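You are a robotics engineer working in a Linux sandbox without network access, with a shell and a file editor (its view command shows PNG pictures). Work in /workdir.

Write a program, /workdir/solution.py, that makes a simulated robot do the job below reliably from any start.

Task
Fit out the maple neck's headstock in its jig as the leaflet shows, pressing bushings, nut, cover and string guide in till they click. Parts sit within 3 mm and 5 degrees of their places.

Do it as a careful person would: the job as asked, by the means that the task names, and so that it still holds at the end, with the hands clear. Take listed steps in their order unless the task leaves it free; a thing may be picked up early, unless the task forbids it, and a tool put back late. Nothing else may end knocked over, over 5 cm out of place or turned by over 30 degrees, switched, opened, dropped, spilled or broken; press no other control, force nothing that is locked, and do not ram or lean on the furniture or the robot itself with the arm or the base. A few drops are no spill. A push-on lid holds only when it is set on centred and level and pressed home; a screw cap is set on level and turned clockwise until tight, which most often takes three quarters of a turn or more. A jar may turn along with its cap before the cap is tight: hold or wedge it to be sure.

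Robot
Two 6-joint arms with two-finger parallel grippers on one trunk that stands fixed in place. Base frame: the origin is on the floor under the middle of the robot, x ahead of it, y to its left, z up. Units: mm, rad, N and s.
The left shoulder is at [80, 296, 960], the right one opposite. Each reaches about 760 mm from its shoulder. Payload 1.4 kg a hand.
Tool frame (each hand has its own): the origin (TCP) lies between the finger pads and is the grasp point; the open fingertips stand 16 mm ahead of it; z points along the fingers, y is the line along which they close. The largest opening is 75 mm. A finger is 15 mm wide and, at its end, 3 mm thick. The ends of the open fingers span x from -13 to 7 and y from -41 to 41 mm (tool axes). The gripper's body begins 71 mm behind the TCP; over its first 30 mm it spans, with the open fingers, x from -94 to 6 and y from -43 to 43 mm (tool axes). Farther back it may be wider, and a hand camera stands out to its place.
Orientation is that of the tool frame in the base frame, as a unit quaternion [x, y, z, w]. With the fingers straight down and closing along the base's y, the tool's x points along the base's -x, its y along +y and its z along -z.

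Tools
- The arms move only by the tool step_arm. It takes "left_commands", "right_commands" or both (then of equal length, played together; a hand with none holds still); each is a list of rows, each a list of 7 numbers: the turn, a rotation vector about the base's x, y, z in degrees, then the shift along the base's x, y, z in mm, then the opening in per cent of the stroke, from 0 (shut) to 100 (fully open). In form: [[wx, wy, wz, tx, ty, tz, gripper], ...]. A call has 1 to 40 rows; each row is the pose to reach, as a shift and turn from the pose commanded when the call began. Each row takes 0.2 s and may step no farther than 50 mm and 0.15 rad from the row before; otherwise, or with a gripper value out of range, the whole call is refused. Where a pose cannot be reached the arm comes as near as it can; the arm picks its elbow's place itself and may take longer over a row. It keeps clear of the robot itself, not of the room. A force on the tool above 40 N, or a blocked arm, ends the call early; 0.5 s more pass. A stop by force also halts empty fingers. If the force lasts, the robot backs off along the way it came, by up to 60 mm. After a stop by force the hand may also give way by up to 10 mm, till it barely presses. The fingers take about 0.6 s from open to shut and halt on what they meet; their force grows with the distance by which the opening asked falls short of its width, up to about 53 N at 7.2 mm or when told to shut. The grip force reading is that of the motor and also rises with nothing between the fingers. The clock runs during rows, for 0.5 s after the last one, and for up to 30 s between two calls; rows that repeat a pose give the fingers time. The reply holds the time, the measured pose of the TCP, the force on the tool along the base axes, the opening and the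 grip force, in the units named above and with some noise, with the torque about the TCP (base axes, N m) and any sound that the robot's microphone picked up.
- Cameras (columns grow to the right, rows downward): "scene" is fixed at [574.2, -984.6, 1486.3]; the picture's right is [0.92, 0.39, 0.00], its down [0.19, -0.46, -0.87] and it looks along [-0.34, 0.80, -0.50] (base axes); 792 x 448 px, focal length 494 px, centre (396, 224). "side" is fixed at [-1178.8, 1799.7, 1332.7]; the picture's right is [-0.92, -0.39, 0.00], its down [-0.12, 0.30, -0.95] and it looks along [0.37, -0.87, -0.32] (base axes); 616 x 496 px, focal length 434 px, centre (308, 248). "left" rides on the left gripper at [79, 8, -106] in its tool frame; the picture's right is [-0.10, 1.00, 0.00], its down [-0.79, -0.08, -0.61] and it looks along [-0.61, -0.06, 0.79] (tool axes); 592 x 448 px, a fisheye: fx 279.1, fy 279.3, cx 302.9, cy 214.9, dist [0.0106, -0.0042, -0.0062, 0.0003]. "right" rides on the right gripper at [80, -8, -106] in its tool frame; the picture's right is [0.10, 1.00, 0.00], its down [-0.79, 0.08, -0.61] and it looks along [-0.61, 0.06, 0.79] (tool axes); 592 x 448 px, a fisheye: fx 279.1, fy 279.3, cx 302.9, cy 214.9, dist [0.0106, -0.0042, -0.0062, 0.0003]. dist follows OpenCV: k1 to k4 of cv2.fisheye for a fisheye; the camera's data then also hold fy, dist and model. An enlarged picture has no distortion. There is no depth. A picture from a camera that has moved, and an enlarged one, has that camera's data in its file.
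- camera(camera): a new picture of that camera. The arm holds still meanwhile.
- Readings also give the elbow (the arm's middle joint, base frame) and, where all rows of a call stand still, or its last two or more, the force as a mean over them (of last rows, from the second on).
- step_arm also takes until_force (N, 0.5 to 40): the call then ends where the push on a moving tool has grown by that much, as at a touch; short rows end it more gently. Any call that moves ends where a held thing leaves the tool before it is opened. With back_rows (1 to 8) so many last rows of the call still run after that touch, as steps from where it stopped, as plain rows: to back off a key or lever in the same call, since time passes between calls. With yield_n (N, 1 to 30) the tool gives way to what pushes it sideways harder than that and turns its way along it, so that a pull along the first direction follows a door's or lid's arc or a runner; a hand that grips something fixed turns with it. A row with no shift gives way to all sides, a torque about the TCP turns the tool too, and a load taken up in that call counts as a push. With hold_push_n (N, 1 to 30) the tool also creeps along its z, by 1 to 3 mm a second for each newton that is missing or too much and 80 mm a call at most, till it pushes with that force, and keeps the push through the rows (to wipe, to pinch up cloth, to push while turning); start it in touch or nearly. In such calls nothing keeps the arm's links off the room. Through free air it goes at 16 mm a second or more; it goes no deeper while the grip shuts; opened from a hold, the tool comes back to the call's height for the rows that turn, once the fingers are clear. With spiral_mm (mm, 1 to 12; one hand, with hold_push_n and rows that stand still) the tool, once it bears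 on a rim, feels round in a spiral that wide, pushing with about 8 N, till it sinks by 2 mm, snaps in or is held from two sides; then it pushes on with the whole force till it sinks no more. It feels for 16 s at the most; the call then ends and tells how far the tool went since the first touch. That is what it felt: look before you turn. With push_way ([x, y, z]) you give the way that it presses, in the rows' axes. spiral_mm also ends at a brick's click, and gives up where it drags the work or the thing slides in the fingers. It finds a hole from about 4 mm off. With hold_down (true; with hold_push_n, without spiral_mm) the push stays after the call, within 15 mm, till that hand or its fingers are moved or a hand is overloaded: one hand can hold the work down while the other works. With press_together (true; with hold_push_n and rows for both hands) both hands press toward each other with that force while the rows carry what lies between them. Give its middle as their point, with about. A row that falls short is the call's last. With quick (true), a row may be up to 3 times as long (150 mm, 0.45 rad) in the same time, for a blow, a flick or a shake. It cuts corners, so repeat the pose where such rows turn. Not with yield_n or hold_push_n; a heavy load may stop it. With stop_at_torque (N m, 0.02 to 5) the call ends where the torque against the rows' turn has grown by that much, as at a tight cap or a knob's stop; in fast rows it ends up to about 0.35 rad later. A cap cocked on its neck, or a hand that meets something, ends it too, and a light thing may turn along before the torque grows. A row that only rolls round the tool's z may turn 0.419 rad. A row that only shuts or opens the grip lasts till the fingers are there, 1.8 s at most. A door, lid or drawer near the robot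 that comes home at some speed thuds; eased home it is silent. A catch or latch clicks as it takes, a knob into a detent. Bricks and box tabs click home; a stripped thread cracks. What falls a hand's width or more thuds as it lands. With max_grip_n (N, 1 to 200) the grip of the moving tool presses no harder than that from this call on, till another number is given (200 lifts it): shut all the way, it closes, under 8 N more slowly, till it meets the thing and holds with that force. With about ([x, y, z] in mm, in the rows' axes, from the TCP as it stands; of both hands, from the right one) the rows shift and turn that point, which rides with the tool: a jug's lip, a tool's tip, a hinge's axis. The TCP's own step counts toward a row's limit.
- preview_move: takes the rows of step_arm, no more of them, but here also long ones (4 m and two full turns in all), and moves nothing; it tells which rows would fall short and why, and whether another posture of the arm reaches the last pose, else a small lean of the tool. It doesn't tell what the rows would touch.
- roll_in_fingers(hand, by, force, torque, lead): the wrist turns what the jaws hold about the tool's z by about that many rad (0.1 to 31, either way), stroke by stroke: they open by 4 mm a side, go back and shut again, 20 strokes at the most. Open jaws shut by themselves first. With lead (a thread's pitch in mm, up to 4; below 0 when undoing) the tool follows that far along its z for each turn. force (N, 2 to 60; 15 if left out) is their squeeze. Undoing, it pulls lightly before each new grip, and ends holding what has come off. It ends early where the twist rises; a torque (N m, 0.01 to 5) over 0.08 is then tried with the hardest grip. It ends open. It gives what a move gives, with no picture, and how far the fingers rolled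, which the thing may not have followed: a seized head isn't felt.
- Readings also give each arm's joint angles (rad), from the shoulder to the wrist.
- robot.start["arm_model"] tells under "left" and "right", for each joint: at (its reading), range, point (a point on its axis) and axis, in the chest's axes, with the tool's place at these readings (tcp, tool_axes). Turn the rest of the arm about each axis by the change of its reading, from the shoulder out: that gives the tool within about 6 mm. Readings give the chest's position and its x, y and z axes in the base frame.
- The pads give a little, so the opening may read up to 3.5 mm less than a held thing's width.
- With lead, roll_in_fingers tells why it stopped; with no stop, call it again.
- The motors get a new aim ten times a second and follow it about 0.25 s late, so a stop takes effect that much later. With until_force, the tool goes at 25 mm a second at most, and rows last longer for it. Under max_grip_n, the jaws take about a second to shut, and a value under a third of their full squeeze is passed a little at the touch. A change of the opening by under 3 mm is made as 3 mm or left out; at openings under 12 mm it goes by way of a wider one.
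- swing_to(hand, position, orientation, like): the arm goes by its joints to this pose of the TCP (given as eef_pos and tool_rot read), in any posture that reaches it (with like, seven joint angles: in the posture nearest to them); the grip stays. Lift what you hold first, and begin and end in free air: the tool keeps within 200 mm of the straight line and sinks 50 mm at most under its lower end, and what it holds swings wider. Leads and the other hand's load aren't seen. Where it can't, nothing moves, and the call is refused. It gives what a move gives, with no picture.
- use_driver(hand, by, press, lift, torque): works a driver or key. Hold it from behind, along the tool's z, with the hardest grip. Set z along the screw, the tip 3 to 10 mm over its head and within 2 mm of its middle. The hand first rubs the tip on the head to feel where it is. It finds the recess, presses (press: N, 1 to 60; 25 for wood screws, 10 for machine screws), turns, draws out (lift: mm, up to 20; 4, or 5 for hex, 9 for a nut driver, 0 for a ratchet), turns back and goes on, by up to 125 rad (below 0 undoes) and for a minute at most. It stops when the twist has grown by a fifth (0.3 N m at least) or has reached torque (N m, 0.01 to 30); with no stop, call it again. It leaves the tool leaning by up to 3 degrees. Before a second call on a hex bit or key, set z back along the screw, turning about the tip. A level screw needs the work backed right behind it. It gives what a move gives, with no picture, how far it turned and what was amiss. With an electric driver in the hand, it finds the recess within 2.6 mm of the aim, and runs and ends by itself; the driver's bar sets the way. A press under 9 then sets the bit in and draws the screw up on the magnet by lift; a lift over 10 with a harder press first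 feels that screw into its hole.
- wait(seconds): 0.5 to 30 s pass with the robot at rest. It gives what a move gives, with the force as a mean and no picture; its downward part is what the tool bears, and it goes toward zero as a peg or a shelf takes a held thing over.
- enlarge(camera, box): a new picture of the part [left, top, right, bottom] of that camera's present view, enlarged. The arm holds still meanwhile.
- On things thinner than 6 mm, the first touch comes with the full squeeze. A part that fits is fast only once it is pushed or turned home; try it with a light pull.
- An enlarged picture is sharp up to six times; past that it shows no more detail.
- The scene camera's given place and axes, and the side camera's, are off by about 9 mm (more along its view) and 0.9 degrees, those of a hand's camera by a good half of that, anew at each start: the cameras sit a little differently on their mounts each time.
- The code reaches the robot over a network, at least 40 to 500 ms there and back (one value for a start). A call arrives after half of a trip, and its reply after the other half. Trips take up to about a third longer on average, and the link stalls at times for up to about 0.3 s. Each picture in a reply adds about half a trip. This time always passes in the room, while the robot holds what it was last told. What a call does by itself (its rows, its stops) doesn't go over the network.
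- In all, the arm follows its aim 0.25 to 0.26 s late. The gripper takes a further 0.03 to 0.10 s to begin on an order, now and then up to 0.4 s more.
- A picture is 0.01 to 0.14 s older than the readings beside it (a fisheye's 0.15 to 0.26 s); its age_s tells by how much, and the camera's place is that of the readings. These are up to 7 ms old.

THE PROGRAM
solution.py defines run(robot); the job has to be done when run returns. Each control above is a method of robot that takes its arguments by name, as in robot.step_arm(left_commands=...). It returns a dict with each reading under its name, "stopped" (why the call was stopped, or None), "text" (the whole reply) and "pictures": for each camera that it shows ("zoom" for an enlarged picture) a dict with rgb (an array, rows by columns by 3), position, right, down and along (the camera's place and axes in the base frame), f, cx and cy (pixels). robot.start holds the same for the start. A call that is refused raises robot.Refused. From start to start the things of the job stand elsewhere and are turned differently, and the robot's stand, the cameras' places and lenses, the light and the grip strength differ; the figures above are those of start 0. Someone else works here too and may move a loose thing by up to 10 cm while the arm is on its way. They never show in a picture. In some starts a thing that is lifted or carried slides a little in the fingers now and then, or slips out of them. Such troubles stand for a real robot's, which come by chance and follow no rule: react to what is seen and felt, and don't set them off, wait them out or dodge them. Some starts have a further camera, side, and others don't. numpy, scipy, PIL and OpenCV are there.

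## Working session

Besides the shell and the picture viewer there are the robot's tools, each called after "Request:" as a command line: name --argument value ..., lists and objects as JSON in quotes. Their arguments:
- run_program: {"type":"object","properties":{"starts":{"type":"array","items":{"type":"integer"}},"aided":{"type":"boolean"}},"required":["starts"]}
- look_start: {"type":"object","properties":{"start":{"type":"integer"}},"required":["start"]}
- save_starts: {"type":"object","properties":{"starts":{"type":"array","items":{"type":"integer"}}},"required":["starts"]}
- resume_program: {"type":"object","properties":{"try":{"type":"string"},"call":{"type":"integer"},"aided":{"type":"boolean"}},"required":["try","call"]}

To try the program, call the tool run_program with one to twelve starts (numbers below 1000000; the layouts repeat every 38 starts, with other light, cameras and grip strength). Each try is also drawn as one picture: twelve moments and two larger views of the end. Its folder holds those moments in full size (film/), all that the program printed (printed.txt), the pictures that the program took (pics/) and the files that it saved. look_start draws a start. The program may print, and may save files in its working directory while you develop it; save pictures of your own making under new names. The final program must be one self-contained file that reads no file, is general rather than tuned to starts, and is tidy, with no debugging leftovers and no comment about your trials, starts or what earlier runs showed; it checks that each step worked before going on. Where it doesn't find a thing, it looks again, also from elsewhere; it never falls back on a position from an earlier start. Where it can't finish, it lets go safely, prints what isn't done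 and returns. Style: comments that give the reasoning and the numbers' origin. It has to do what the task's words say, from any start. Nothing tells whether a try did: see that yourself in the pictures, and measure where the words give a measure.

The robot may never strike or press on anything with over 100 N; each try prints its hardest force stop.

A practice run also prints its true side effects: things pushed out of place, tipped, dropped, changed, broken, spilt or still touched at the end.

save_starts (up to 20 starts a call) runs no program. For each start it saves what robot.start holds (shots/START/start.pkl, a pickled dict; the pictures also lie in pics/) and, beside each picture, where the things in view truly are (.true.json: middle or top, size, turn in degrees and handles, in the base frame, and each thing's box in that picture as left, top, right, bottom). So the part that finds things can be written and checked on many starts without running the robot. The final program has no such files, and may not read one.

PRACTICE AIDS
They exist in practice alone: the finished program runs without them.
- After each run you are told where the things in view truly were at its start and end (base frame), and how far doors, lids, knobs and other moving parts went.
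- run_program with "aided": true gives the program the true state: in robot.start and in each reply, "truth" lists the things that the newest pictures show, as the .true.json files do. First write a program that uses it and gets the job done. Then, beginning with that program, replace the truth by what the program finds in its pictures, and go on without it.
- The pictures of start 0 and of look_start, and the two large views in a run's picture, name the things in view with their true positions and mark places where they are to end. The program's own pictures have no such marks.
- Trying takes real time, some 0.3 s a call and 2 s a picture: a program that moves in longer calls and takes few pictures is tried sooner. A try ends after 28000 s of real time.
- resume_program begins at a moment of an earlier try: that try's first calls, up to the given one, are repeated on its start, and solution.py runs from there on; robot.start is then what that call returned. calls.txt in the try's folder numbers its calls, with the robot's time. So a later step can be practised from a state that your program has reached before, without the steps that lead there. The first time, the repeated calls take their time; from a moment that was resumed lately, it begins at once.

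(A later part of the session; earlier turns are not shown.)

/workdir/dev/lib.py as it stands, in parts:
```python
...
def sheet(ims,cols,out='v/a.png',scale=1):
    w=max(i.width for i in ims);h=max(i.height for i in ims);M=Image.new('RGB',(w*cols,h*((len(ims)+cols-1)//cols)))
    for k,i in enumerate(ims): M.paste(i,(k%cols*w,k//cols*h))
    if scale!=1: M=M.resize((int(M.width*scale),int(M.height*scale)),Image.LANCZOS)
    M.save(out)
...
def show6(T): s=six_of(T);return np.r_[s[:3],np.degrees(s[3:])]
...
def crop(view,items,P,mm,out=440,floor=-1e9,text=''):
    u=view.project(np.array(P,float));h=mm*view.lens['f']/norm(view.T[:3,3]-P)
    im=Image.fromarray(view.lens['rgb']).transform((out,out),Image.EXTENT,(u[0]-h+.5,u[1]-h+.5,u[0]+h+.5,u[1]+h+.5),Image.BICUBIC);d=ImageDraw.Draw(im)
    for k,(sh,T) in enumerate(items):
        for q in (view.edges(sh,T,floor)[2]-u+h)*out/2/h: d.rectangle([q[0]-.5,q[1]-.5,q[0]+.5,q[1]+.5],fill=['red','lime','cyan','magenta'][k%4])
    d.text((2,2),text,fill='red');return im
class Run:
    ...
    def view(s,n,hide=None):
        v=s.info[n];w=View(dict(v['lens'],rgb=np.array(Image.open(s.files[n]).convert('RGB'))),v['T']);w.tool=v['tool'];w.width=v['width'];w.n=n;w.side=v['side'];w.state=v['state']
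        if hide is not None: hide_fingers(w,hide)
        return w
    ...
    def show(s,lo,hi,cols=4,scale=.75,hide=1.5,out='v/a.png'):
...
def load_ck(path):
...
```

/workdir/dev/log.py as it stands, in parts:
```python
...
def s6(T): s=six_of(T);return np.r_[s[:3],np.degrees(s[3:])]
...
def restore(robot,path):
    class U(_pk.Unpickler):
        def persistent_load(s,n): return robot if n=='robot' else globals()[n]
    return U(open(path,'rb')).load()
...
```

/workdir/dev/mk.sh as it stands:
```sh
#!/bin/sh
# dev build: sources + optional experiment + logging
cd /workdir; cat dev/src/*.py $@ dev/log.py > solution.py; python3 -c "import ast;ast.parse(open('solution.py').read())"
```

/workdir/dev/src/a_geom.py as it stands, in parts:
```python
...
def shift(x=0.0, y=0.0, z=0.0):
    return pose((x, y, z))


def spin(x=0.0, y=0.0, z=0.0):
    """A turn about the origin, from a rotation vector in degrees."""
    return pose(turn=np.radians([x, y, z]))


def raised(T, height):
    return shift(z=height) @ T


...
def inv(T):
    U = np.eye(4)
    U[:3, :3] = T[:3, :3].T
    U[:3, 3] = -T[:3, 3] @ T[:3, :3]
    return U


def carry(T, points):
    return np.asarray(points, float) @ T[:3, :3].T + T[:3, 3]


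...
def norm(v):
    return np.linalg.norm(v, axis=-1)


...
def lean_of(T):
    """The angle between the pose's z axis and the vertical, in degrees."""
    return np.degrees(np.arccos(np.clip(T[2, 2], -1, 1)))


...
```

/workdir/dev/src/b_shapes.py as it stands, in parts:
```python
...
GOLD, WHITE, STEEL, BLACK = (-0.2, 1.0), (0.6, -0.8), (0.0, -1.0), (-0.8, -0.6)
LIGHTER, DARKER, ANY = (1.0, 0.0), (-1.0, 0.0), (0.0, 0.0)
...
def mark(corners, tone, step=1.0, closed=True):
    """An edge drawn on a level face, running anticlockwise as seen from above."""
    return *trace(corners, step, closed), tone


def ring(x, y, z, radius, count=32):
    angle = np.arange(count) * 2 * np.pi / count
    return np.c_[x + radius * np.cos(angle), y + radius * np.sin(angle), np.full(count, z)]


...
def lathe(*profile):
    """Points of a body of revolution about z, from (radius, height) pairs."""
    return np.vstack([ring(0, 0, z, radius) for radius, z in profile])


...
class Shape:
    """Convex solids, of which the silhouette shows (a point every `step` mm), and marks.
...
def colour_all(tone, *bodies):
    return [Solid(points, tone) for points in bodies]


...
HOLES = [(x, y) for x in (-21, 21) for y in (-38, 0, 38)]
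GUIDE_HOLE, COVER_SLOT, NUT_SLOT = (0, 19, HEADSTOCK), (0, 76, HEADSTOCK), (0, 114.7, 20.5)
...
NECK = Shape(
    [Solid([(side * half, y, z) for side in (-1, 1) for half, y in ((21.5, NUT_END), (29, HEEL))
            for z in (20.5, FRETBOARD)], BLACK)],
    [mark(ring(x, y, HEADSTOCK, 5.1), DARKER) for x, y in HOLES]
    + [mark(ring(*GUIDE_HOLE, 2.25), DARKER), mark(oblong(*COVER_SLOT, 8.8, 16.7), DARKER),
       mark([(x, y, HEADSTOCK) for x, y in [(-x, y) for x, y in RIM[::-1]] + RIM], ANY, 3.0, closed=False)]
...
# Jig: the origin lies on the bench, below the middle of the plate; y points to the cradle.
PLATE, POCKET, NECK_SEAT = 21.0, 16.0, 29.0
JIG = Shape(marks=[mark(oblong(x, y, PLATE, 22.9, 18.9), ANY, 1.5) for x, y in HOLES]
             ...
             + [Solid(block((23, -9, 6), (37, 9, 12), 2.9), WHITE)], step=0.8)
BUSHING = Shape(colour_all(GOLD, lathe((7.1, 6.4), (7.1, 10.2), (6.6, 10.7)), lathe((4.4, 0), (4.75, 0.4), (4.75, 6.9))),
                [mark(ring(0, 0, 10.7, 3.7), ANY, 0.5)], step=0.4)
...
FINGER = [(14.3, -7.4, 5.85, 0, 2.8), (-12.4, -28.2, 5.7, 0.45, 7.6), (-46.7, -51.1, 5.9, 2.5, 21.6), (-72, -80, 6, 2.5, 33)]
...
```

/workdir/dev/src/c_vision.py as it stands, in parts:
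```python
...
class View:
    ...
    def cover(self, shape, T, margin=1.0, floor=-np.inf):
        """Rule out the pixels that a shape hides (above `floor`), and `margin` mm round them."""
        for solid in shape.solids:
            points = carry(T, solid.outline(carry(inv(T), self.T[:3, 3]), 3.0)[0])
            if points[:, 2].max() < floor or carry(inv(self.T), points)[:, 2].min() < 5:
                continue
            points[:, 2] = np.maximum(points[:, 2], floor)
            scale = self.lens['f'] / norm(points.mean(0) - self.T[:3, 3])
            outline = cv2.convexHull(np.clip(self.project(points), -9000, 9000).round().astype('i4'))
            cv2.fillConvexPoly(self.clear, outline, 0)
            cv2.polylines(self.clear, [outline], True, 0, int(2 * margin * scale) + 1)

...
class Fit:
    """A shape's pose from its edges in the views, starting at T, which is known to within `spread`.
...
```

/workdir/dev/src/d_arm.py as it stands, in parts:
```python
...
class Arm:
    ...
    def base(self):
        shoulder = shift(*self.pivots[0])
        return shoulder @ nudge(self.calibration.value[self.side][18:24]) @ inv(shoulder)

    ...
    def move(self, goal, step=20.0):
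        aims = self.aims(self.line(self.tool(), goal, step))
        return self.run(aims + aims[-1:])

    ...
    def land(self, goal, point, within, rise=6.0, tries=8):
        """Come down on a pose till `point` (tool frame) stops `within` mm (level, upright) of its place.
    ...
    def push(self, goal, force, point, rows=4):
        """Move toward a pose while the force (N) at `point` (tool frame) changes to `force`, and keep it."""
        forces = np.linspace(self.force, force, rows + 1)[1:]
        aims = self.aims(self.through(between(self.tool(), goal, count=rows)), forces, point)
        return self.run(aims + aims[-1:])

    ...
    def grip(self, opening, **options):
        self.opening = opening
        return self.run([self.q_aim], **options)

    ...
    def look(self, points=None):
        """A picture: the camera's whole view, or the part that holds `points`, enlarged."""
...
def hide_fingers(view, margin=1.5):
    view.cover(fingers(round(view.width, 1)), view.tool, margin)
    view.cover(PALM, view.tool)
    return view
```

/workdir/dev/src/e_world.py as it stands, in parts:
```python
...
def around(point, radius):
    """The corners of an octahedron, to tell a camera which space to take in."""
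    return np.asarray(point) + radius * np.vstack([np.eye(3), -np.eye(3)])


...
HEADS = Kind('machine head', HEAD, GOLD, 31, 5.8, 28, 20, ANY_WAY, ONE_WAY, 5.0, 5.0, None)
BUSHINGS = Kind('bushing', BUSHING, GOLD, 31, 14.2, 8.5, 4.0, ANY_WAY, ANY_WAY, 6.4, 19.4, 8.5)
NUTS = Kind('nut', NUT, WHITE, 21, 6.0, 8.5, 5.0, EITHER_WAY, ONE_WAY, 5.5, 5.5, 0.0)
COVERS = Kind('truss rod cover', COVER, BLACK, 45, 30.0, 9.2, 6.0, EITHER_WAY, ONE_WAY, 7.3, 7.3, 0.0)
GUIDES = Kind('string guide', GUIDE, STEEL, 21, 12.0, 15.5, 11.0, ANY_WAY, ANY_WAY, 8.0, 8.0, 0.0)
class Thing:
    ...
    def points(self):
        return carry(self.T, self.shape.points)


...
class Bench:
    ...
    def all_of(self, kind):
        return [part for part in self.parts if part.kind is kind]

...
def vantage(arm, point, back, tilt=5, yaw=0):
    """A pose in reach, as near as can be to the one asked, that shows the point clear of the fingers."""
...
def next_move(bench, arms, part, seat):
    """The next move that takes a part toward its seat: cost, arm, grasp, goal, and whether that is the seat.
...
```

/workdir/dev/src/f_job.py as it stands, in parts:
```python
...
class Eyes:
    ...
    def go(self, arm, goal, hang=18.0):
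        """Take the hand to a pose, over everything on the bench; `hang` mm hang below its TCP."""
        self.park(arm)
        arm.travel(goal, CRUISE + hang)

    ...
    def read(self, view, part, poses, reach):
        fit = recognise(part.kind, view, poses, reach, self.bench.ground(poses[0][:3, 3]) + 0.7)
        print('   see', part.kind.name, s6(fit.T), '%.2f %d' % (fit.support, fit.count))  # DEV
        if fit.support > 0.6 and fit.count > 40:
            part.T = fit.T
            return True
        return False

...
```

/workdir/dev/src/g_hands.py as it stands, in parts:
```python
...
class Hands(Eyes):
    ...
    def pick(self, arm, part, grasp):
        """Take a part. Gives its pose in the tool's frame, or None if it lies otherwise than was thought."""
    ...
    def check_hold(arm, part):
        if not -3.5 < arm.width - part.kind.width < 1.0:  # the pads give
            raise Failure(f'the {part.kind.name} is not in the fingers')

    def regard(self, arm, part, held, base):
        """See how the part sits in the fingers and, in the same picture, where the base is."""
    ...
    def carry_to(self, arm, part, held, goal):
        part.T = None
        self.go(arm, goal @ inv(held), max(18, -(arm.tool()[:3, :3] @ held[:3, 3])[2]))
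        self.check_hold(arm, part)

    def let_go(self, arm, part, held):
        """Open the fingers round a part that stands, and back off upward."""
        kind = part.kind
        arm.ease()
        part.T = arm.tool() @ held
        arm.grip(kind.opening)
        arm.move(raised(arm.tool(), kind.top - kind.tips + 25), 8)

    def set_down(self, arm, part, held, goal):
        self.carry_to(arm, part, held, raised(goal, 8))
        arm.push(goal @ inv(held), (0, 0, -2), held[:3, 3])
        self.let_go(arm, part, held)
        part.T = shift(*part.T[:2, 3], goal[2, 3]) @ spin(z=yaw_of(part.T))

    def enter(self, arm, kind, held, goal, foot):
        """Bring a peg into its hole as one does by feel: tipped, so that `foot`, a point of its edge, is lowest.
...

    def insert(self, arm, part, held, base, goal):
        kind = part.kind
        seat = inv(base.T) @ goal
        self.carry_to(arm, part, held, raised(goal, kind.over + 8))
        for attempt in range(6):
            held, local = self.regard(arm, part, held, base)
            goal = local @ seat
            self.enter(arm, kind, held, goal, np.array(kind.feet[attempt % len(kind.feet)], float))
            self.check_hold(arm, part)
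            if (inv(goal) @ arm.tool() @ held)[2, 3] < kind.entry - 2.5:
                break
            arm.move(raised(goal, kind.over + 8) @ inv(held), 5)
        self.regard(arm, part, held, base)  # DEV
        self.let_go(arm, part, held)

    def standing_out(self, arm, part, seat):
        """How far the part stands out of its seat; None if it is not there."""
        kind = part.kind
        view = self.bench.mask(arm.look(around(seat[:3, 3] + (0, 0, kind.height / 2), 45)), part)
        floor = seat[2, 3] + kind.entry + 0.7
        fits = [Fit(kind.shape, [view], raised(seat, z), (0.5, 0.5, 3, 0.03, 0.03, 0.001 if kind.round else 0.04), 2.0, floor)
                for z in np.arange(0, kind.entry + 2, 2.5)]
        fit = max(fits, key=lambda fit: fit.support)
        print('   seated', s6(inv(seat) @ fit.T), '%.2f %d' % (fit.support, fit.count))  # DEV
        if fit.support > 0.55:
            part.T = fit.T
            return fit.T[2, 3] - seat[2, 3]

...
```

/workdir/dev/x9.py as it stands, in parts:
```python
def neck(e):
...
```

View /workdir/v/a.png

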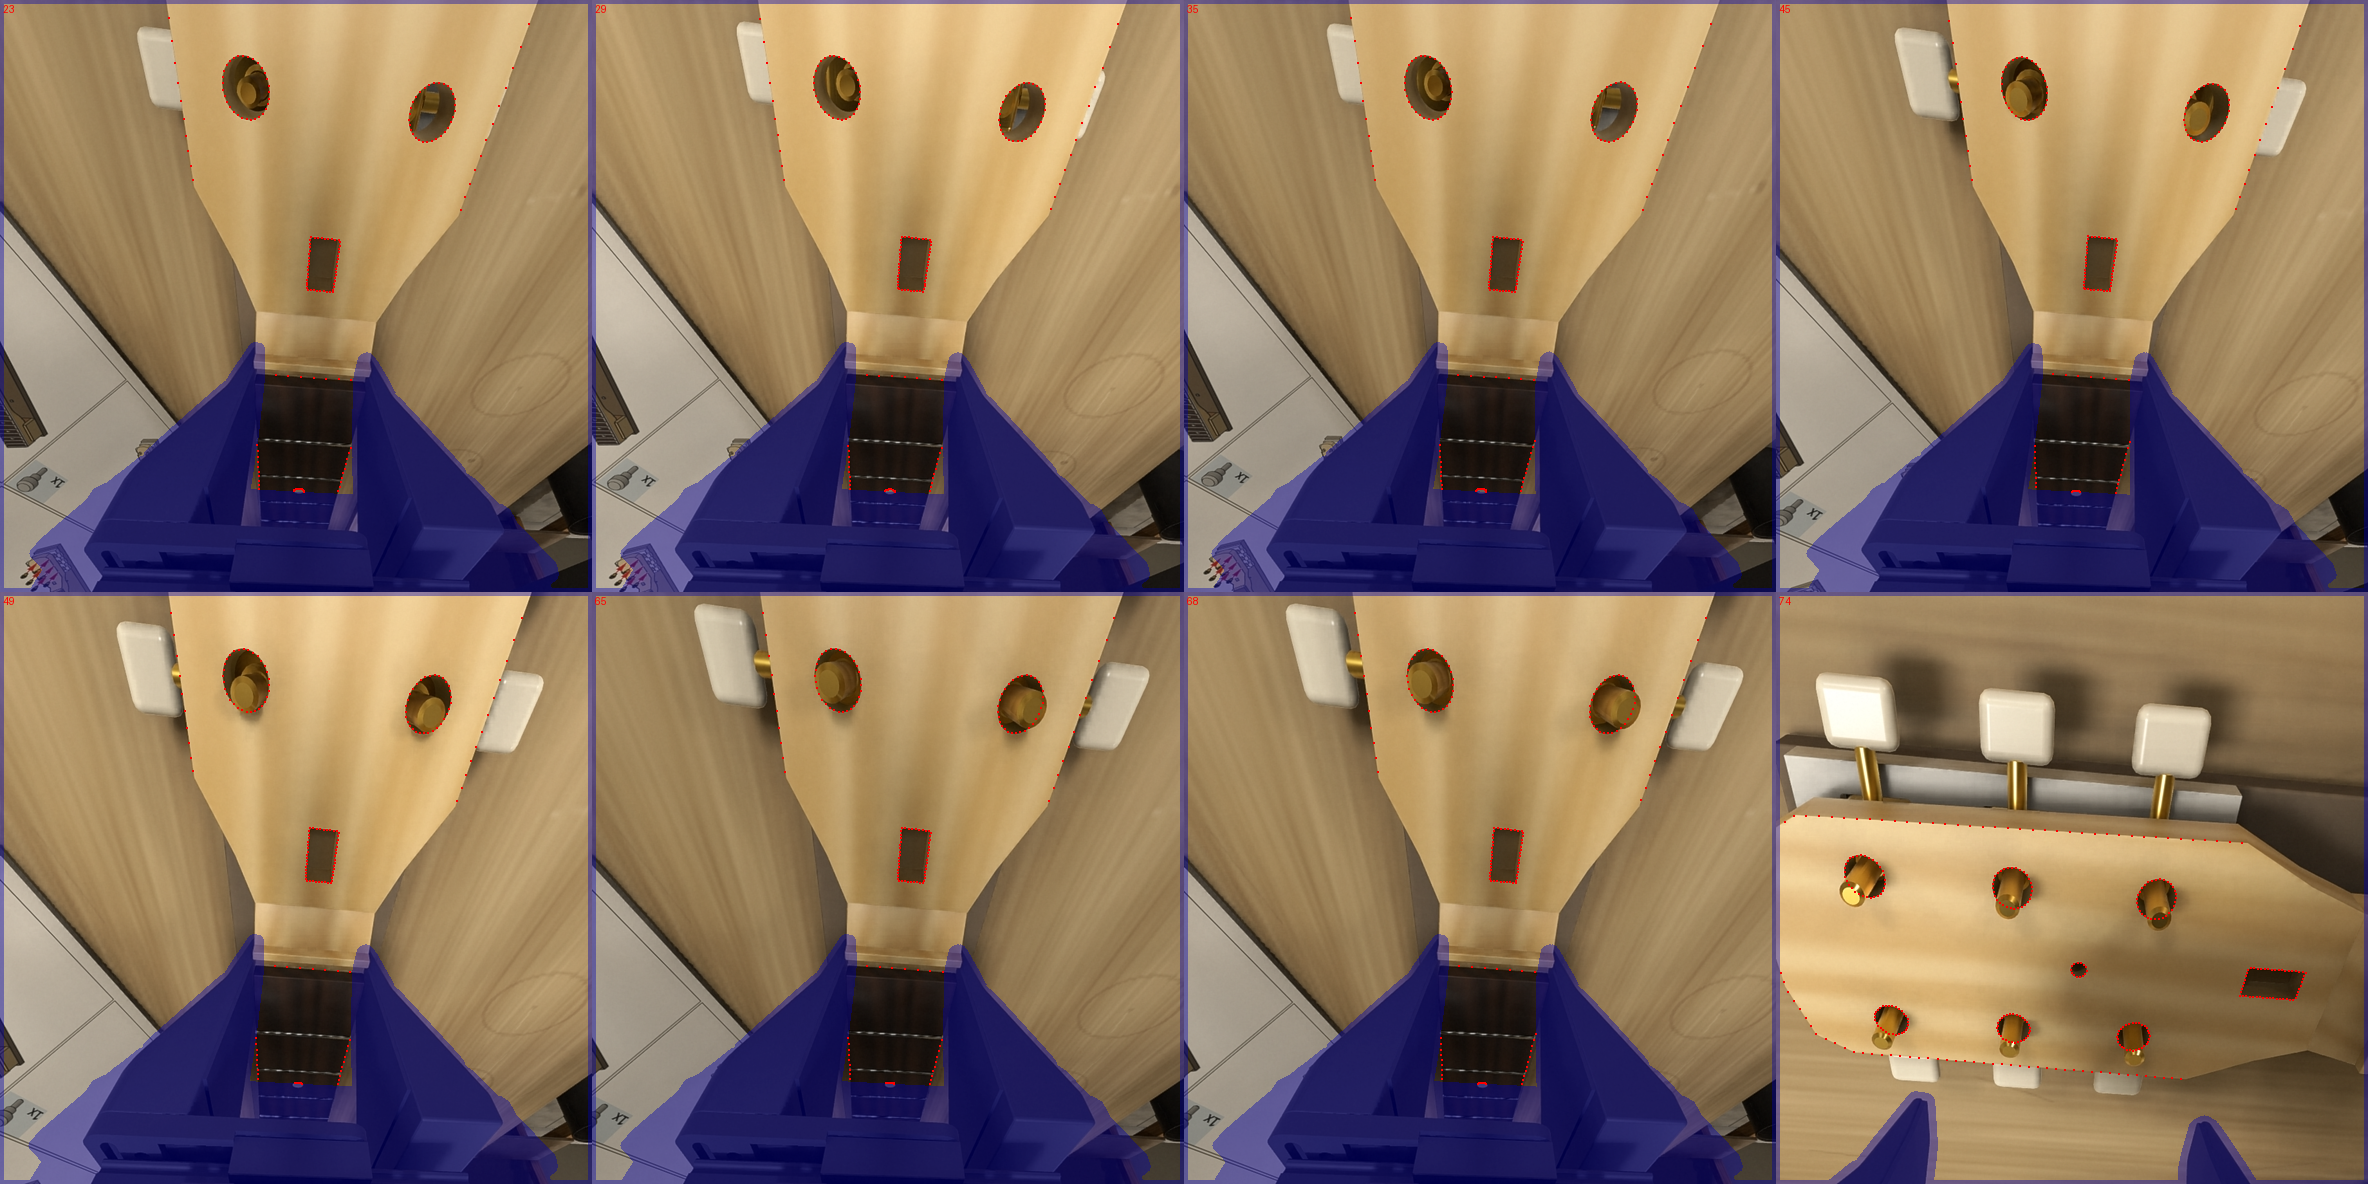

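```bash
cd /workdir; cat > dev/t.py <<'E'
exec(open('dev/lib.py').read())
r=Run(32)
for name,kw,rep in r.log['calls'][-1:]:
    for t in rep.get('truth',[]): print(t)
e=load_ck('runs/032_start5/ck_neck.pkl');b=e.bench
print(show6(b.jig.T),show6(inv(b.jig.T)@b.neck.T))
v=r.view(74,1.5)
POST=Shape(colour_all(GOLD,lathe((2.9, 12), (2.9, 39.2), (2.1, 40))),[mark(ring(0,0,40,2.1),ANY,0.4)],step=0.4)
N=b.neck.T;items=[]
for x,y in HOLES:
    T=N@shift(x,y,-13)
    f=Fit(POST,[v],T,(1.5,1.5,0.3,.002,.002,.002),2.0,floor=N[2,3]+14.5);print(x,y,show6(inv(T)@f.T),f.support,f.count);items.append((POST,f.T))
    
sheet([crop(v,[(NECK,N),it],carry(it[1],(0,0,32)),14,floor=N[2,3]+13) for it in items],3)
E
python3 dev/t.py
```

```text
{'name': 'fretted maple neck', 'centre': [525.0, 3.0, 784.0], 'size': [646.0, 72.0, 27.0], 'yaw': -90.0, 'tilt': 0, 'foot_top_z': [770.0, 797.0]}
{'name': 'gold machine head', 'centre': [560.0, -290.0, 777.0], 'size': [18.0, 48.0, 40.0], 'yaw': -90.0, 'tilt': 0, 'foot_top_z': [757.0, 797.0]}
{'name': 'gold machine head', 'centre': [491.0, -215.0, 777.0], 'size': [18.0, 48.0, 40.0], 'yaw': 90.0, 'tilt': 0, 'foot_top_z': [757.0, 797.0]}
{'name': 'gold machine head', 'centre': [559.0, -252.0, 777.0], 'size': [18.0, 48.0, 40.0], 'yaw': -90.0, 'tilt': 0, 'foot_top_z': [757.0, 797.0]}
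{'name': 'gold machine head', 'centre': [491.0, -252.0, 777.0], 'size': [18.0, 48.0, 40.0], 'yaw': 90.0, 'tilt': 0, 'foot_top_z': [757.0, 797.0]}
{'name': 'gold machine head', 'centre': [559.0, -214.0, 777.0], 'size': [18.0, 48.0, 40.0], 'yaw': -90.0, 'tilt': 0, 'foot_top_z': [757.0, 797.0]}
{'name': 'gold machine head', 'centre': [492.0, -290.0, 777.0], 'size': [18.0, 48.0, 40.0], 'yaw': 90.0, 'tilt': 0, 'foot_top_z': [757.0, 797.0]}
{'name': 'gold bushing', 'centre': [430.0, 362.0, 757.0], 'size': [14.0, 14.0, 11.0], 'yaw': -78.0, 'tilt': 0, 'foot_top_z': [752.0, 763.0]}
{'name': 'gold bushing', 'centre': [430.0, 326.0, 757.0], 'size': [14.0, 14.0, 11.0], 'yaw': -86.0, 'tilt': 0, 'foot_top_z': [752.0, 763.0]}
{'name': 'gold bushing', 'centre': [418.0, 292.0, 757.0], 'size': [14.0, 14.0, 11.0], 'yaw': -94.0, 'tilt': 0, 'foot_top_z': [752.0, 763.0]}
{'name': 'gold bushing', 'centre': [418.0, 246.0, 757.0], 'size': [14.0, 14.0, 11.0], 'yaw': -94.0, 'tilt': 0, 'foot_top_z': [752.0, 763.0]}
{'name': 'gold bushing', 'centre': [419.0, 209.0, 757.0], 'size': [14.0, 14.0, 11.0], 'yaw': -96.0, 'tilt': 0, 'foot_top_z': [752.0, 763.0]}
{'name': 'gold bushing', 'centre': [415.0, 155.0, 757.0], 'size': [14.0, 14.0, 11.0], 'yaw': -96.0, 'tilt': 0, 'foot_top_z': [752.0, 763.0]}
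{'name': 'truss rod cover', 'centre': [425.0, 115.0, 753.0], 'size': [30.0, 24.0, 11.0], 'yaw': -90.0, 'tilt': 0, 'foot_top_z': [748.0, 759.0]}
{'name': 'silver string guide', 'centre': [425.0, 73.0, 753.0], 'size': [12.0, 12.0, 19.0], 'yaw': -90.0, 'tilt': 0, 'foot_top_z': [744.0, 763.0]}
{'name': 'white string nut', 'centre': [425.0, 37.0, 757.0], 'size': [6.0, 43.0, 11.0], 'yaw': -90.0, 'tilt': 0, 'foot_top_z': [752.0, 763.0]}
[ 527.71 -242.73  739.95   -0.02   -0.04    1.09] [ 0.88  1.37 29.63 -0.    0.14  0.21]
-21 -38 [-0.46 -0.21 -0.01 -0.13  0.09  0.  ] 0.9826086956521739 115
-21 0 [-0.24 -0.4  -0.03 -0.12  0.02 -0.  ] 0.7787610619469026 113
-21 38 [-0.16 -0.32  0.03 -0.01  0.02 -0.  ] 0.8584070796460177 113
21 -38 [-0.48 -0.1   0.01  0.01  0.01  0.  ] 0.8782608695652174 115
21 0 [-0.53 -0.28 -0.   -0.05  0.02  0.  ] 0.7857142857142857 112
21 38 [-0.53 -0.61 -0.05 -0.04 -0.01 -0.  ] 0.6902654867256637 113
```

View /workdir/v/a.png

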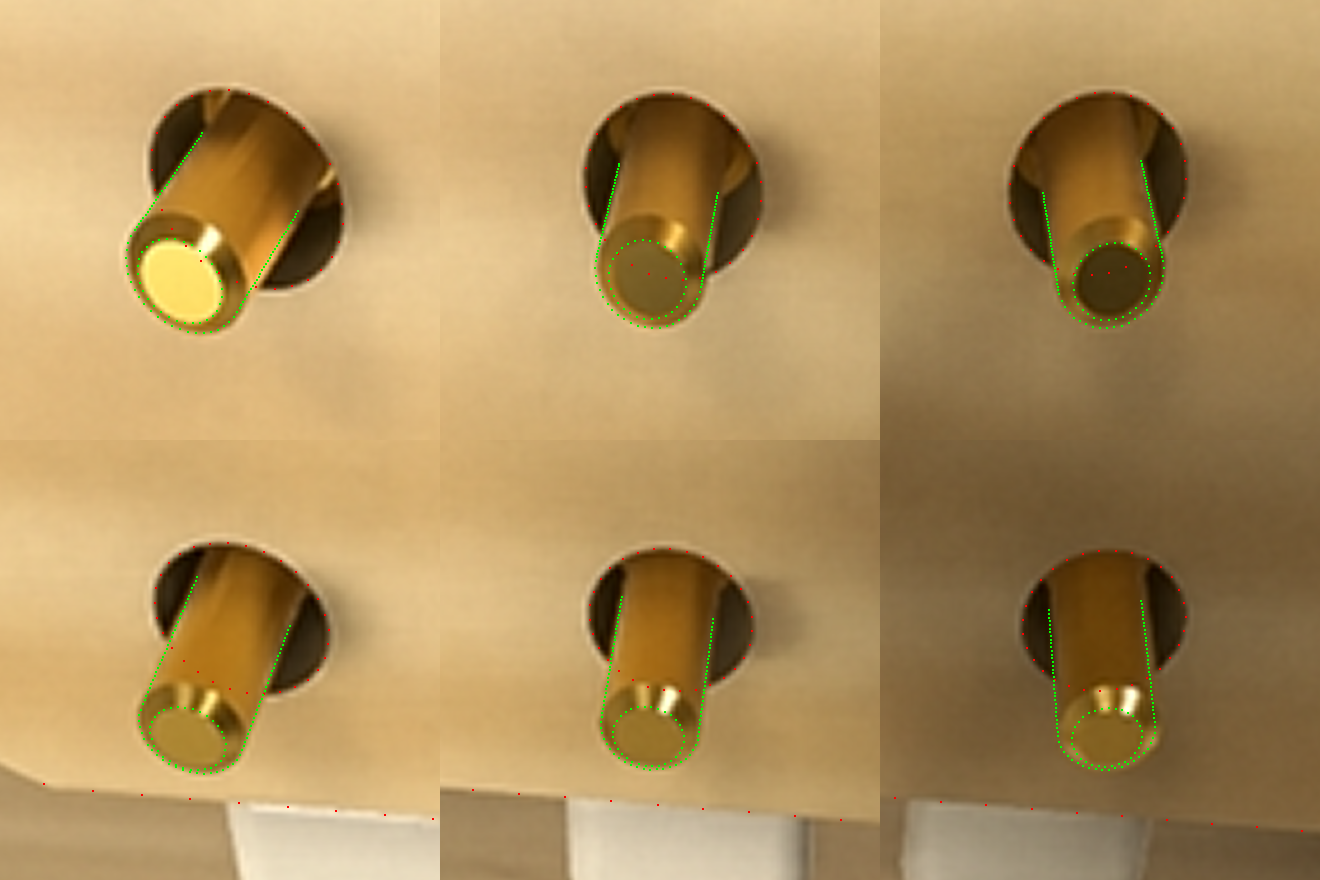

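View /workdir/runs/032_start5/film.png

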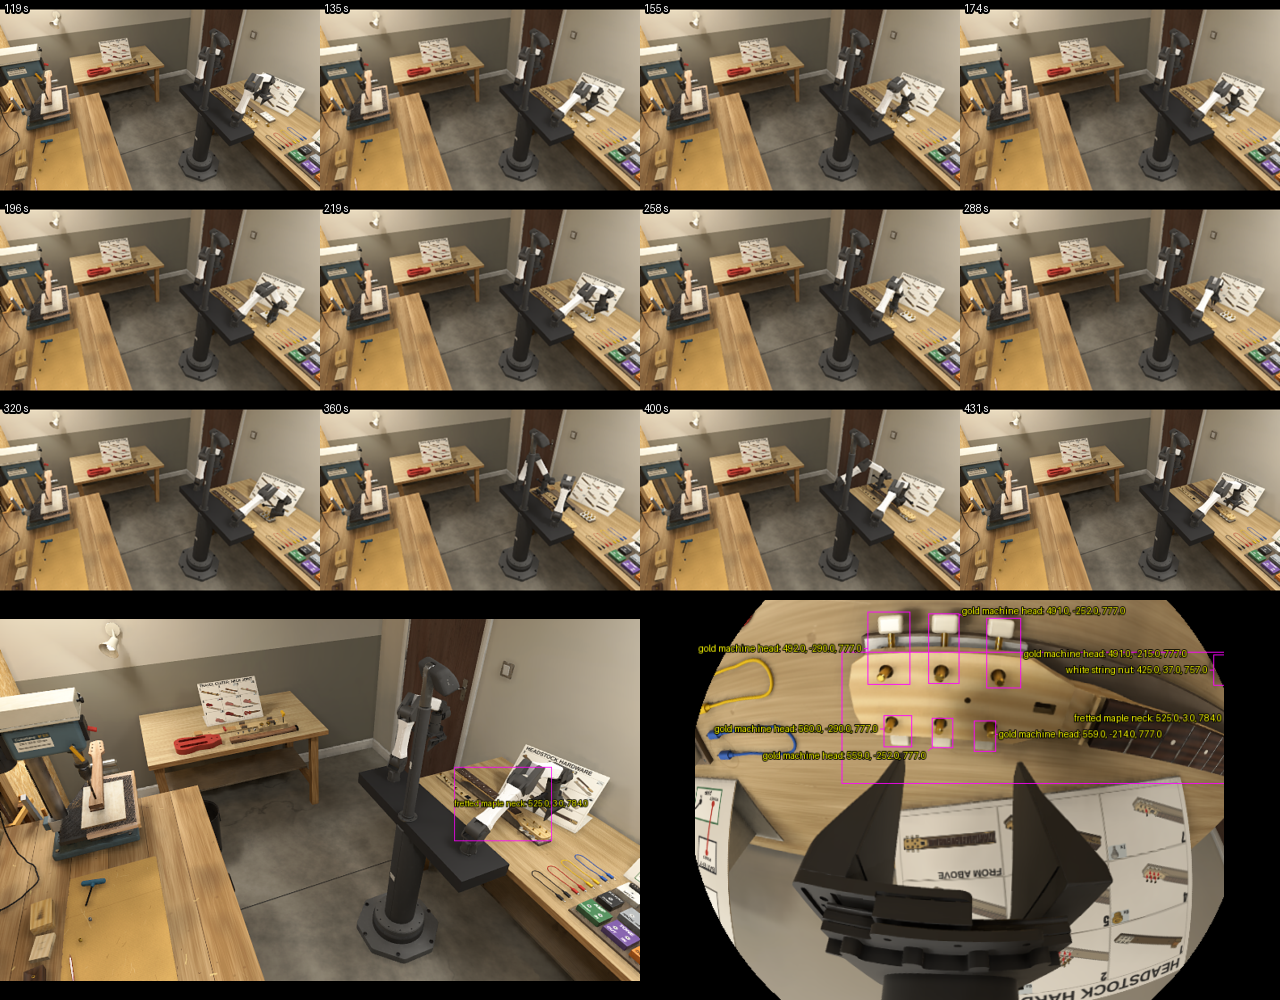

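```bash
cd /workdir; python3 - <<'E'
p='dev/src/b_shapes.py';s=open(p).read()
s=s.replace("PLATE, POCKET, NECK_SEAT = 21.0, 16.0, 29.0","PLATE, POCKET, NECK_SEAT = 22.0, 17.0, 30.0")
s=s.replace("BUSHING = Shape(","POST = Shape(colour_all(GOLD, lathe((2.9, 12), (2.9, 39.2), (2.1, 40))), [mark(ring(0, 0, 40, 2.1), ANY, 0.4)], step=0.4)\nBUSHING = Shape(")
open(p,'w').write(s)
p='dev/src/c_vision.py';s=open(p).read()
s=s.replace('''            if points[:, 2].max() < floor or carry(inv(self.T), points)[:, 2].min() < 5:
                continue
''','''            points = points[carry(inv(self.T), points)[:, 2] > 20]  # the rest lies far outside the picture
            if len(points) < 3 or points[:, 2].max() < floor:
                continue
''')
open(p,'w').write(s)
p='dev/src/g_hands.py';s=open(p).read()
old=s[s.index("    def insert(self"):s.index("    def standing_out")]
new='''    def thread(self, arm, kind, held, goal, post):
        """Bring a bushing over its post, and down the post into the hole."""
        point, down = held[:3, 3], np.array([0, 0, -1.0])

        def height():
            print('   thread', s6(inv(goal) @ arm.tool() @ held))  # DEV
            return (inv(goal) @ arm.tool() @ held)[2, 3]

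        over = shift(*post[:2] - goal[:2, 3]) @ goal @ inv(held)
        arm.land(raised(over, kind.over + 1.5), point, (0.8, 1.5), rise=4.0)
        height()
        arm.push(raised(arm.tool(), -5), 1.5 * down, point)
        if height() > kind.over - 2:
            return
        arm.push(raised(goal, kind.entry - 2) @ inv(held), 2.5 * down, point, 5)
        for way in ring(0, 0, 0, 1, 5):
            if height() < kind.entry - 2:
                break
            arm.push(raised(goal, kind.entry - 3) @ inv(held), 3 * down + 2 * way, point, 3)
        arm.push(goal @ inv(held), 5 * down, point, 3)
        height()

    def insert(self, arm, part, held, base, goal):
        kind = part.kind
        seat = inv(base.T) @ goal
        self.carry_to(arm, part, held, raised(goal, kind.over + 8))
        for attempt in range(6):
            held, local = self.regard(arm, part, held, base)
            goal = local @ seat
            if kind is BUSHINGS:
                head = min(self.bench.all_of(HEADS), key=lambda head: norm((head.T - goal)[:3, 3]))
                self.thread(arm, kind, held, goal, carry(local @ inv(base.T) @ head.T, (0, 0, HEADS.top)))
            else:
                self.enter(arm, kind, held, goal, np.array(kind.feet[attempt % len(kind.feet)], float))
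            self.check_hold(arm, part)
            if (inv(goal) @ arm.tool() @ held)[2, 3] < kind.entry - 2.5:
                break
            arm.move(raised(goal, kind.over + 8) @ inv(held), 5)
        self.regard(arm, part, held, base)  # DEV
        self.let_go(arm, part, held)

    def press(self, arm, part):
        """Press a part that stands in its hole till it clicks."""
        kind, tool = part.kind, arm.tool()
        end, back, front = FINGER[0][:3]
        # Tilted fingertips press with their lower end.
        point = np.array([(back + front) / 2 - np.clip(tool[2, 0] / 0.15, -1, 1) * 4.5, 0, end])
        goal = shift(*carry(part.T, (0, 0, kind.top)) - carry(tool, point)) @ tool
        if kind.press:
            arm.land(raised(goal, 3), point, (1.2, 1.2))
            arm.grip(kind.press)
        else:
            arm.grip(kind.press)
            arm.land(raised(goal, 2.5), point, (1.0, 1.5))
        for force in (3, 8, 13, 18, 23, 28):
            reply = arm.push(raised(arm.tool(), -2), (0, 0, -force), point, 3)
            print('   press', force, (arm.tool() - goal)[:3, 3] + (arm.tool() - goal)[:3, :3] @ point, reply['right_mean force'], arm.width)  # DEV
            if 'click' in reply['text']:
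                break
        arm.push(arm.tool(), (0, 0, 0), point, 3)
        arm.move(raised(goal, 28), 8)
        arm.grip(kind.opening)

'''
s=s.replace(old,new)
open(p,'w').write(s)
E
cat > dev/x11.py <<'E'

P_DOWN,P_SIDE=2.5,2.0
HEADS.feet=[(-10.8,8.8,0),(-10.8,-8.8,0)];HEADS.inside=3.5;HEADS.tip=8
NUTS.feet=[(0,3,0)];NUTS.inside=2.0;NUTS.tip=5
COVERS.feet=[(-4,-8,0),(-4,8,0),(4,-8,0)];COVERS.inside=3.0;COVERS.tip=9
GUIDES.feet=[(-2,0,0),(0,2,0),(0,-2,0)];GUIDES.inside=1.8;GUIDES.tip=12
def posts(e):
    b=e.bench;N=b.neck.T
    e.go(e.right,vantage(e.right,carry(N,(0,20,14)),70,10))
    v=hide_fingers(e.right.look(around(carry(N,(0,20,14)),70)))
    f=Fit(NECK,[v],N,(3,3,1,.01,.01,.02),3.0);print(s6(inv(N)@f.T),f.support)
    N=b.neck.T=f.T
    for h in b.all_of(HEADS):
        x,y=min(HOLES,key=lambda p:norm(carry(N,(*p,0))[:2]-h.T[:2,3]))
        T=N@shift(x,y,-13)@spin(z=0 if x>0 else 180)
        f=Fit(POST,[v],T,(1.5,1.5,0.3,.002,.002,.002),2.0,floor=N[2,3]+14.5);print(x,y,s6(inv(N)@f.T),f.support);h.T=f.T
def fit(e,kind,seat):
    b=e.bench
    loose=[p for p in b.all_of(kind) if not p.done and p.T is not None]
    part=min(loose,key=lambda p:p.T[1,3])
    for k in range(5):
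        cost,arm,grasp,goal,last=next_move(b,e.arms,part,seat)
        print('move',kind.name,s6(part.T),'cost %.2f'%cost,arm.side,s6(goal),last,'tilt %.0f'%lean_of(grasp@spin(y=180)))
        held=e.pick(arm,part,grasp)
        if held is None: continue
        if last:
            e.insert(arm,part,held,b.neck,goal);e.standing_out(arm,part,goal);e.press(arm,part);e.standing_out(arm,part,goal);part.done=True;break
        e.set_down(arm,part,held,goal)
def run(robot):
    e=restore(robot,'/workdir/runs/032_start5/ck_neck.pkl');b=e.bench
    posts(e)
    for x,y in HOLES[:2]: fit(e,BUSHINGS,b.neck.T@shift(x,y,7.6))
    fit(e,NUTS,b.neck.T@shift(*NUT_SLOT))
    fit(e,COVERS,b.neck.T@shift(0,76,6.7))
    fit(e,GUIDES,b.neck.T@shift(0,19,6))
E
sh dev/mk.sh dev/x11.py
```

```text
(no output)
```

Request:
resume_program --try "032_start5" --call 295 --aided true

```text
start 5: the program crashed; ended at 525 s after 70 calls; force stops 0; side effects: none; picture: runs/033_start5/film.png
truly, at the start (base frame, mm): fretted maple neck middle [307.0, 2.0, 753.0], turned -90.0 degrees; gold machine head middle [445.0, -334.0, 760.0], turned -18.0 degrees; gold machine head middle [453.0, -18.0, 760.0], turned 96.0 degrees; gold machine head middle [395.0, -259.0, 760.0], turned -86.0 degrees; gold machine head middle [392.0, -187.0, 760.0], turned 165.0 degrees; gold machine head middle [401.0, -122.0, 760.0], turned -62.0 degrees; gold machine head middle [469.0, -120.0, 760.0], turned -167.0 degrees; gold bushing middle [430.0, 362.0, 757.0], turned -78.0 degrees; gold bushing middle [430.0, 326.0, 757.0], turned -86.0 degrees; gold bushing middle [418.0, 292.0, 757.0], turned -94.0 degrees; gold bushing middle [418.0, 246.0, 757.0], turned -94.0 degrees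; gold bushing middle [419.0, 209.0, 757.0], turned -96.0 degrees; gold bushing middle [415.0, 155.0, 757.0], turned -96.0 degrees; truss rod cover middle [425.0, 115.0, 753.0], turned -90.0 degrees; silver string guide middle [425.0, 73.0, 753.0], turned -90.0 degrees; white string nut middle [425.0, 37.0, 757.0], turned -90.0 degrees
truly, at the end (base frame, mm): fretted maple neck middle [525.0, 3.0, 784.0], turned -90.0 degrees; gold machine head middle [560.0, -290.0, 777.0], turned -90.0 degrees; gold machine head middle [491.0, -215.0, 777.0], turned 90.0 degrees; gold machine head middle [559.0, -252.0, 777.0], turned -90.0 degrees; gold machine head middle [491.0, -252.0, 777.0], turned 90.0 degrees; gold machine head middle [559.0, -214.0, 777.0], turned -90.0 degrees; gold machine head middle [492.0, -290.0, 777.0], turned 90.0 degrees; gold bushing middle [430.0, 362.0, 757.0], turned -78.0 degrees; gold bushing middle [430.0, 326.0, 757.0], turned -86.0 degrees; gold bushing middle [418.0, 292.0, 757.0], turned -94.0 degrees; gold bushing middle [418.0, 246.0, 757.0], turned -94.0 degrees; gold bushing middle [419.0, 209.0, 757.0], turned -96.0 degrees; gold bushing middle [471.0, -292.0, 745.0], turned -24.0 degrees; truss rod cover middle [425.0, 115.0, 753.0], turned -90.0 degrees; silver string guide middle [425.0, 73.0, 753.0], turned -90.0 degrees; white string nut middle [425.0, 37.0, 757.0], turned -90.0 degrees
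0.43 0.11 0.19] [1.21 0.15 0.89]
   thread [-0.52 -0.64 20.71 -0.18 -0.01 -0.05]
   thread [-0.49  0.04 19.21 -0.27 -0.24 -0.07]
   held [-0.24 -0.29  0.22  0.04  0.05 -0.36] 0.99 79
   base [-0.01  0.66  0.1  -0.02 -0.01  0.01] 0.11 119
   land 8 [-0.88 -0.13 -1.25] [ 3.08 -0.04  0.79]
   thread [ 0.26  0.43 22.15  0.1  -0.25 -0.05]
   thread [-0.42  0.28 19.77  0.05 -0.48 -0.2 ]
   held [ 0.1   0.11 -0.13 -0.22  0.15 -0.09] 1.00 70
   base [-0.27  0.71  0.34  0.   -0.21 -0.  ] 0.91 117
   land 5 [ 0.04 -0.66  0.65] [ 1.63  0.53 -0.93]
   thread [-0.77  0.18 20.25 -0.36  0.1  -0.02]
   thread [-0.63  0.62 19.36 -0.35 -0.03 -0.16]
   held [-0.07 -0.03  0.04  0.13 -0.02 -0.23] 1.00 78
   base [ 0.56  0.5   0.89  0.01 -0.35 -0.08] 0.92 106
   land 6 [-0.02  0.45 -0.12] [ 1.8  -1.49  1.06]
   thread [ 0.04 -0.58 21.02 -0.28  0.07 -0.02]
   thread [-1.1  -0.33 18.82 -0.52 -0.16 -0.19]
   held [-0.05 -0.06  0.04 -0.02  0.03 -0.14] 1.00 78
   base [-0.24  0.92 -0.12 -0.01 -0.23 -0.02] 0.92 116
   land 2 [ 0.16 -0.35 -0.81] [ 1.66 -0.37  0.19]
   thread [-0.64 -0.12 21.71 -0.14  0.09 -0.11]
   thread [-0.85 -0.24 19.9  -0.5  -0.26 -0.2 ]
   held [ 0.41  0.49 -0.4   0.07  0.17  0.57] 1.00 65
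   base [-0.36  0.4  -0.26  0.13 -0.16  0.02] 0.98 136
   seated [ 0.84 -0.77 -0.42  1.25  1.41  0.  ] 0.05 58
   land 8 [ 0.16 -4.03  0.88] [ 2.87 -1.06  2.32]
calls 70 pics 10 real 48 s cpu 2 s
Traceback (most recent call last):
  File "solution.py", line 1584, in run
    try: _run(rec)
         ~~~~^^^^^
  File "solution.py", line 1525, in run
    for x,y in HOLES[:2]: fit(e,BUSHINGS,b.neck.T@shift(x,y,7.6))
                          ~~~^^^^^^^^^^^^^^^^^^^^^^^^^^^^^^^^^^^^
  File "solution.py", line 1520, in fit
    e.insert(arm,part,held,b.neck,goal);e.standing_out(arm,part,goal);e.press(arm,part);e.standing_out(arm,part,goal);part.done=True;break
                                                                      ~~~~~~~^^^^^^^^^^
  File "solution.py", line 1350, in press
    print('   press', force, (arm.tool() - goal)[:3, 3] + (arm.tool() - goal)[:3, :3] @ point, reply['right_mean force'], arm.width)  # DEV
                                                                                               ~~~~~^^^^^^^^^^^^^^^^^^^^
KeyError: 'right_mean force'
```

```bash
cd /workdir; cut -c1-170 runs/033_start5/printed.txt | head -32; cat > dev/t.py <<'E'
exec(open('dev/lib.py').read())
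r=Run(33);ns=list(r.info);print(ns)
r.show(ns[1],ns[-1],5,0.9)
E
python3 dev/t.py
```

```text
[-0.1  -1.16  0.05  0.01  0.07 -0.02] 0.9369369369369369
-21 -38 [-21.4  -37.98 -12.96   0.01  -0.01 180.  ] 0.8956521739130435
-21 38 [ -21.09   37.54  -13.01    0.06   -0.19 -180.  ] 0.9130434782608695
-21 0 [ -21.23   -0.38  -13.03   -0.03   -0.15 -180.  ] 0.782608695652174
21 38 [ 20.44  37.52 -13.02  -0.06  -0.     0.  ] 0.6814159292035398
21 -38 [ 20.52 -38.12 -13.    -0.02   0.03   0.  ] 0.7894736842105263
21 0 [ 20.44  -0.29 -13.    -0.06   0.03   0.  ] 0.7857142857142857
move bushing [411.12 163.51 751.84  -0.03  -0.03   0.96] cost 0.55 right [ 508.34 -280.95  777.3    -0.08    0.15  -43.72] True tilt 25
   see bushing [408.41 163.82 751.8    0.02  -0.01   0.96] 0.97 154
   land 5 [ 0.49 -0.12 -0.24] [0.38 0.5  1.43]
   grip [-0.13 -0.44  0.32] 13.0
   held [-0.17 -0.45  1.16 -1.21 -0.66  0.47] 1.00 80
   base [-0.43  0.84 -0.45  0.11 -0.12 -0.04] 0.99 120
   land 1 [0.36 0.12 1.24] [0. 0. 0.]
   thread [-0.46 -0.61 19.66 -0.31 -0.15 -0.34]
   thread [-0.49 -0.77 18.85 -0.52 -0.34 -0.52]
   held [-0.22 -0.2   0.22  0.41 -0.29  0.35] 1.00 60
   base [-0.41  1.14 -0.    0.05 -0.15  0.02] 0.94 112
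   land 2 [0.43 0.11 0.19] [1.21 0.15 0.89]
   thread [-0.52 -0.64 20.71 -0.18 -0.01 -0.05]
   thread [-0.49  0.04 19.21 -0.27 -0.24 -0.07]
   held [-0.24 -0.29  0.22  0.04  0.05 -0.36] 0.99 79
   base [-0.01  0.66  0.1  -0.02 -0.01  0.01] 0.11 119
   land 8 [-0.88 -0.13 -1.25] [ 3.08 -0.04  0.79]
   thread [ 0.26  0.43 22.15  0.1  -0.25 -0.05]
   thread [-0.42  0.28 19.77  0.05 -0.48 -0.2 ]
   held [ 0.1   0.11 -0.13 -0.22  0.15 -0.09] 1.00 70
   base [-0.27  0.71  0.34  0.   -0.21 -0.  ] 0.91 117
   land 5 [ 0.04 -0.66  0.65] [ 1.63  0.53 -0.93]
   thread [-0.77  0.18 20.25 -0.36  0.1  -0.02]
   thread [-0.63  0.62 19.36 -0.35 -0.03 -0.16]
   held [-0.07 -0.03  0.04  0.13 -0.02 -0.23] 1.00 78
[2, 4, 14, 18, 23, 34, 42, 51, 56, 60]
```

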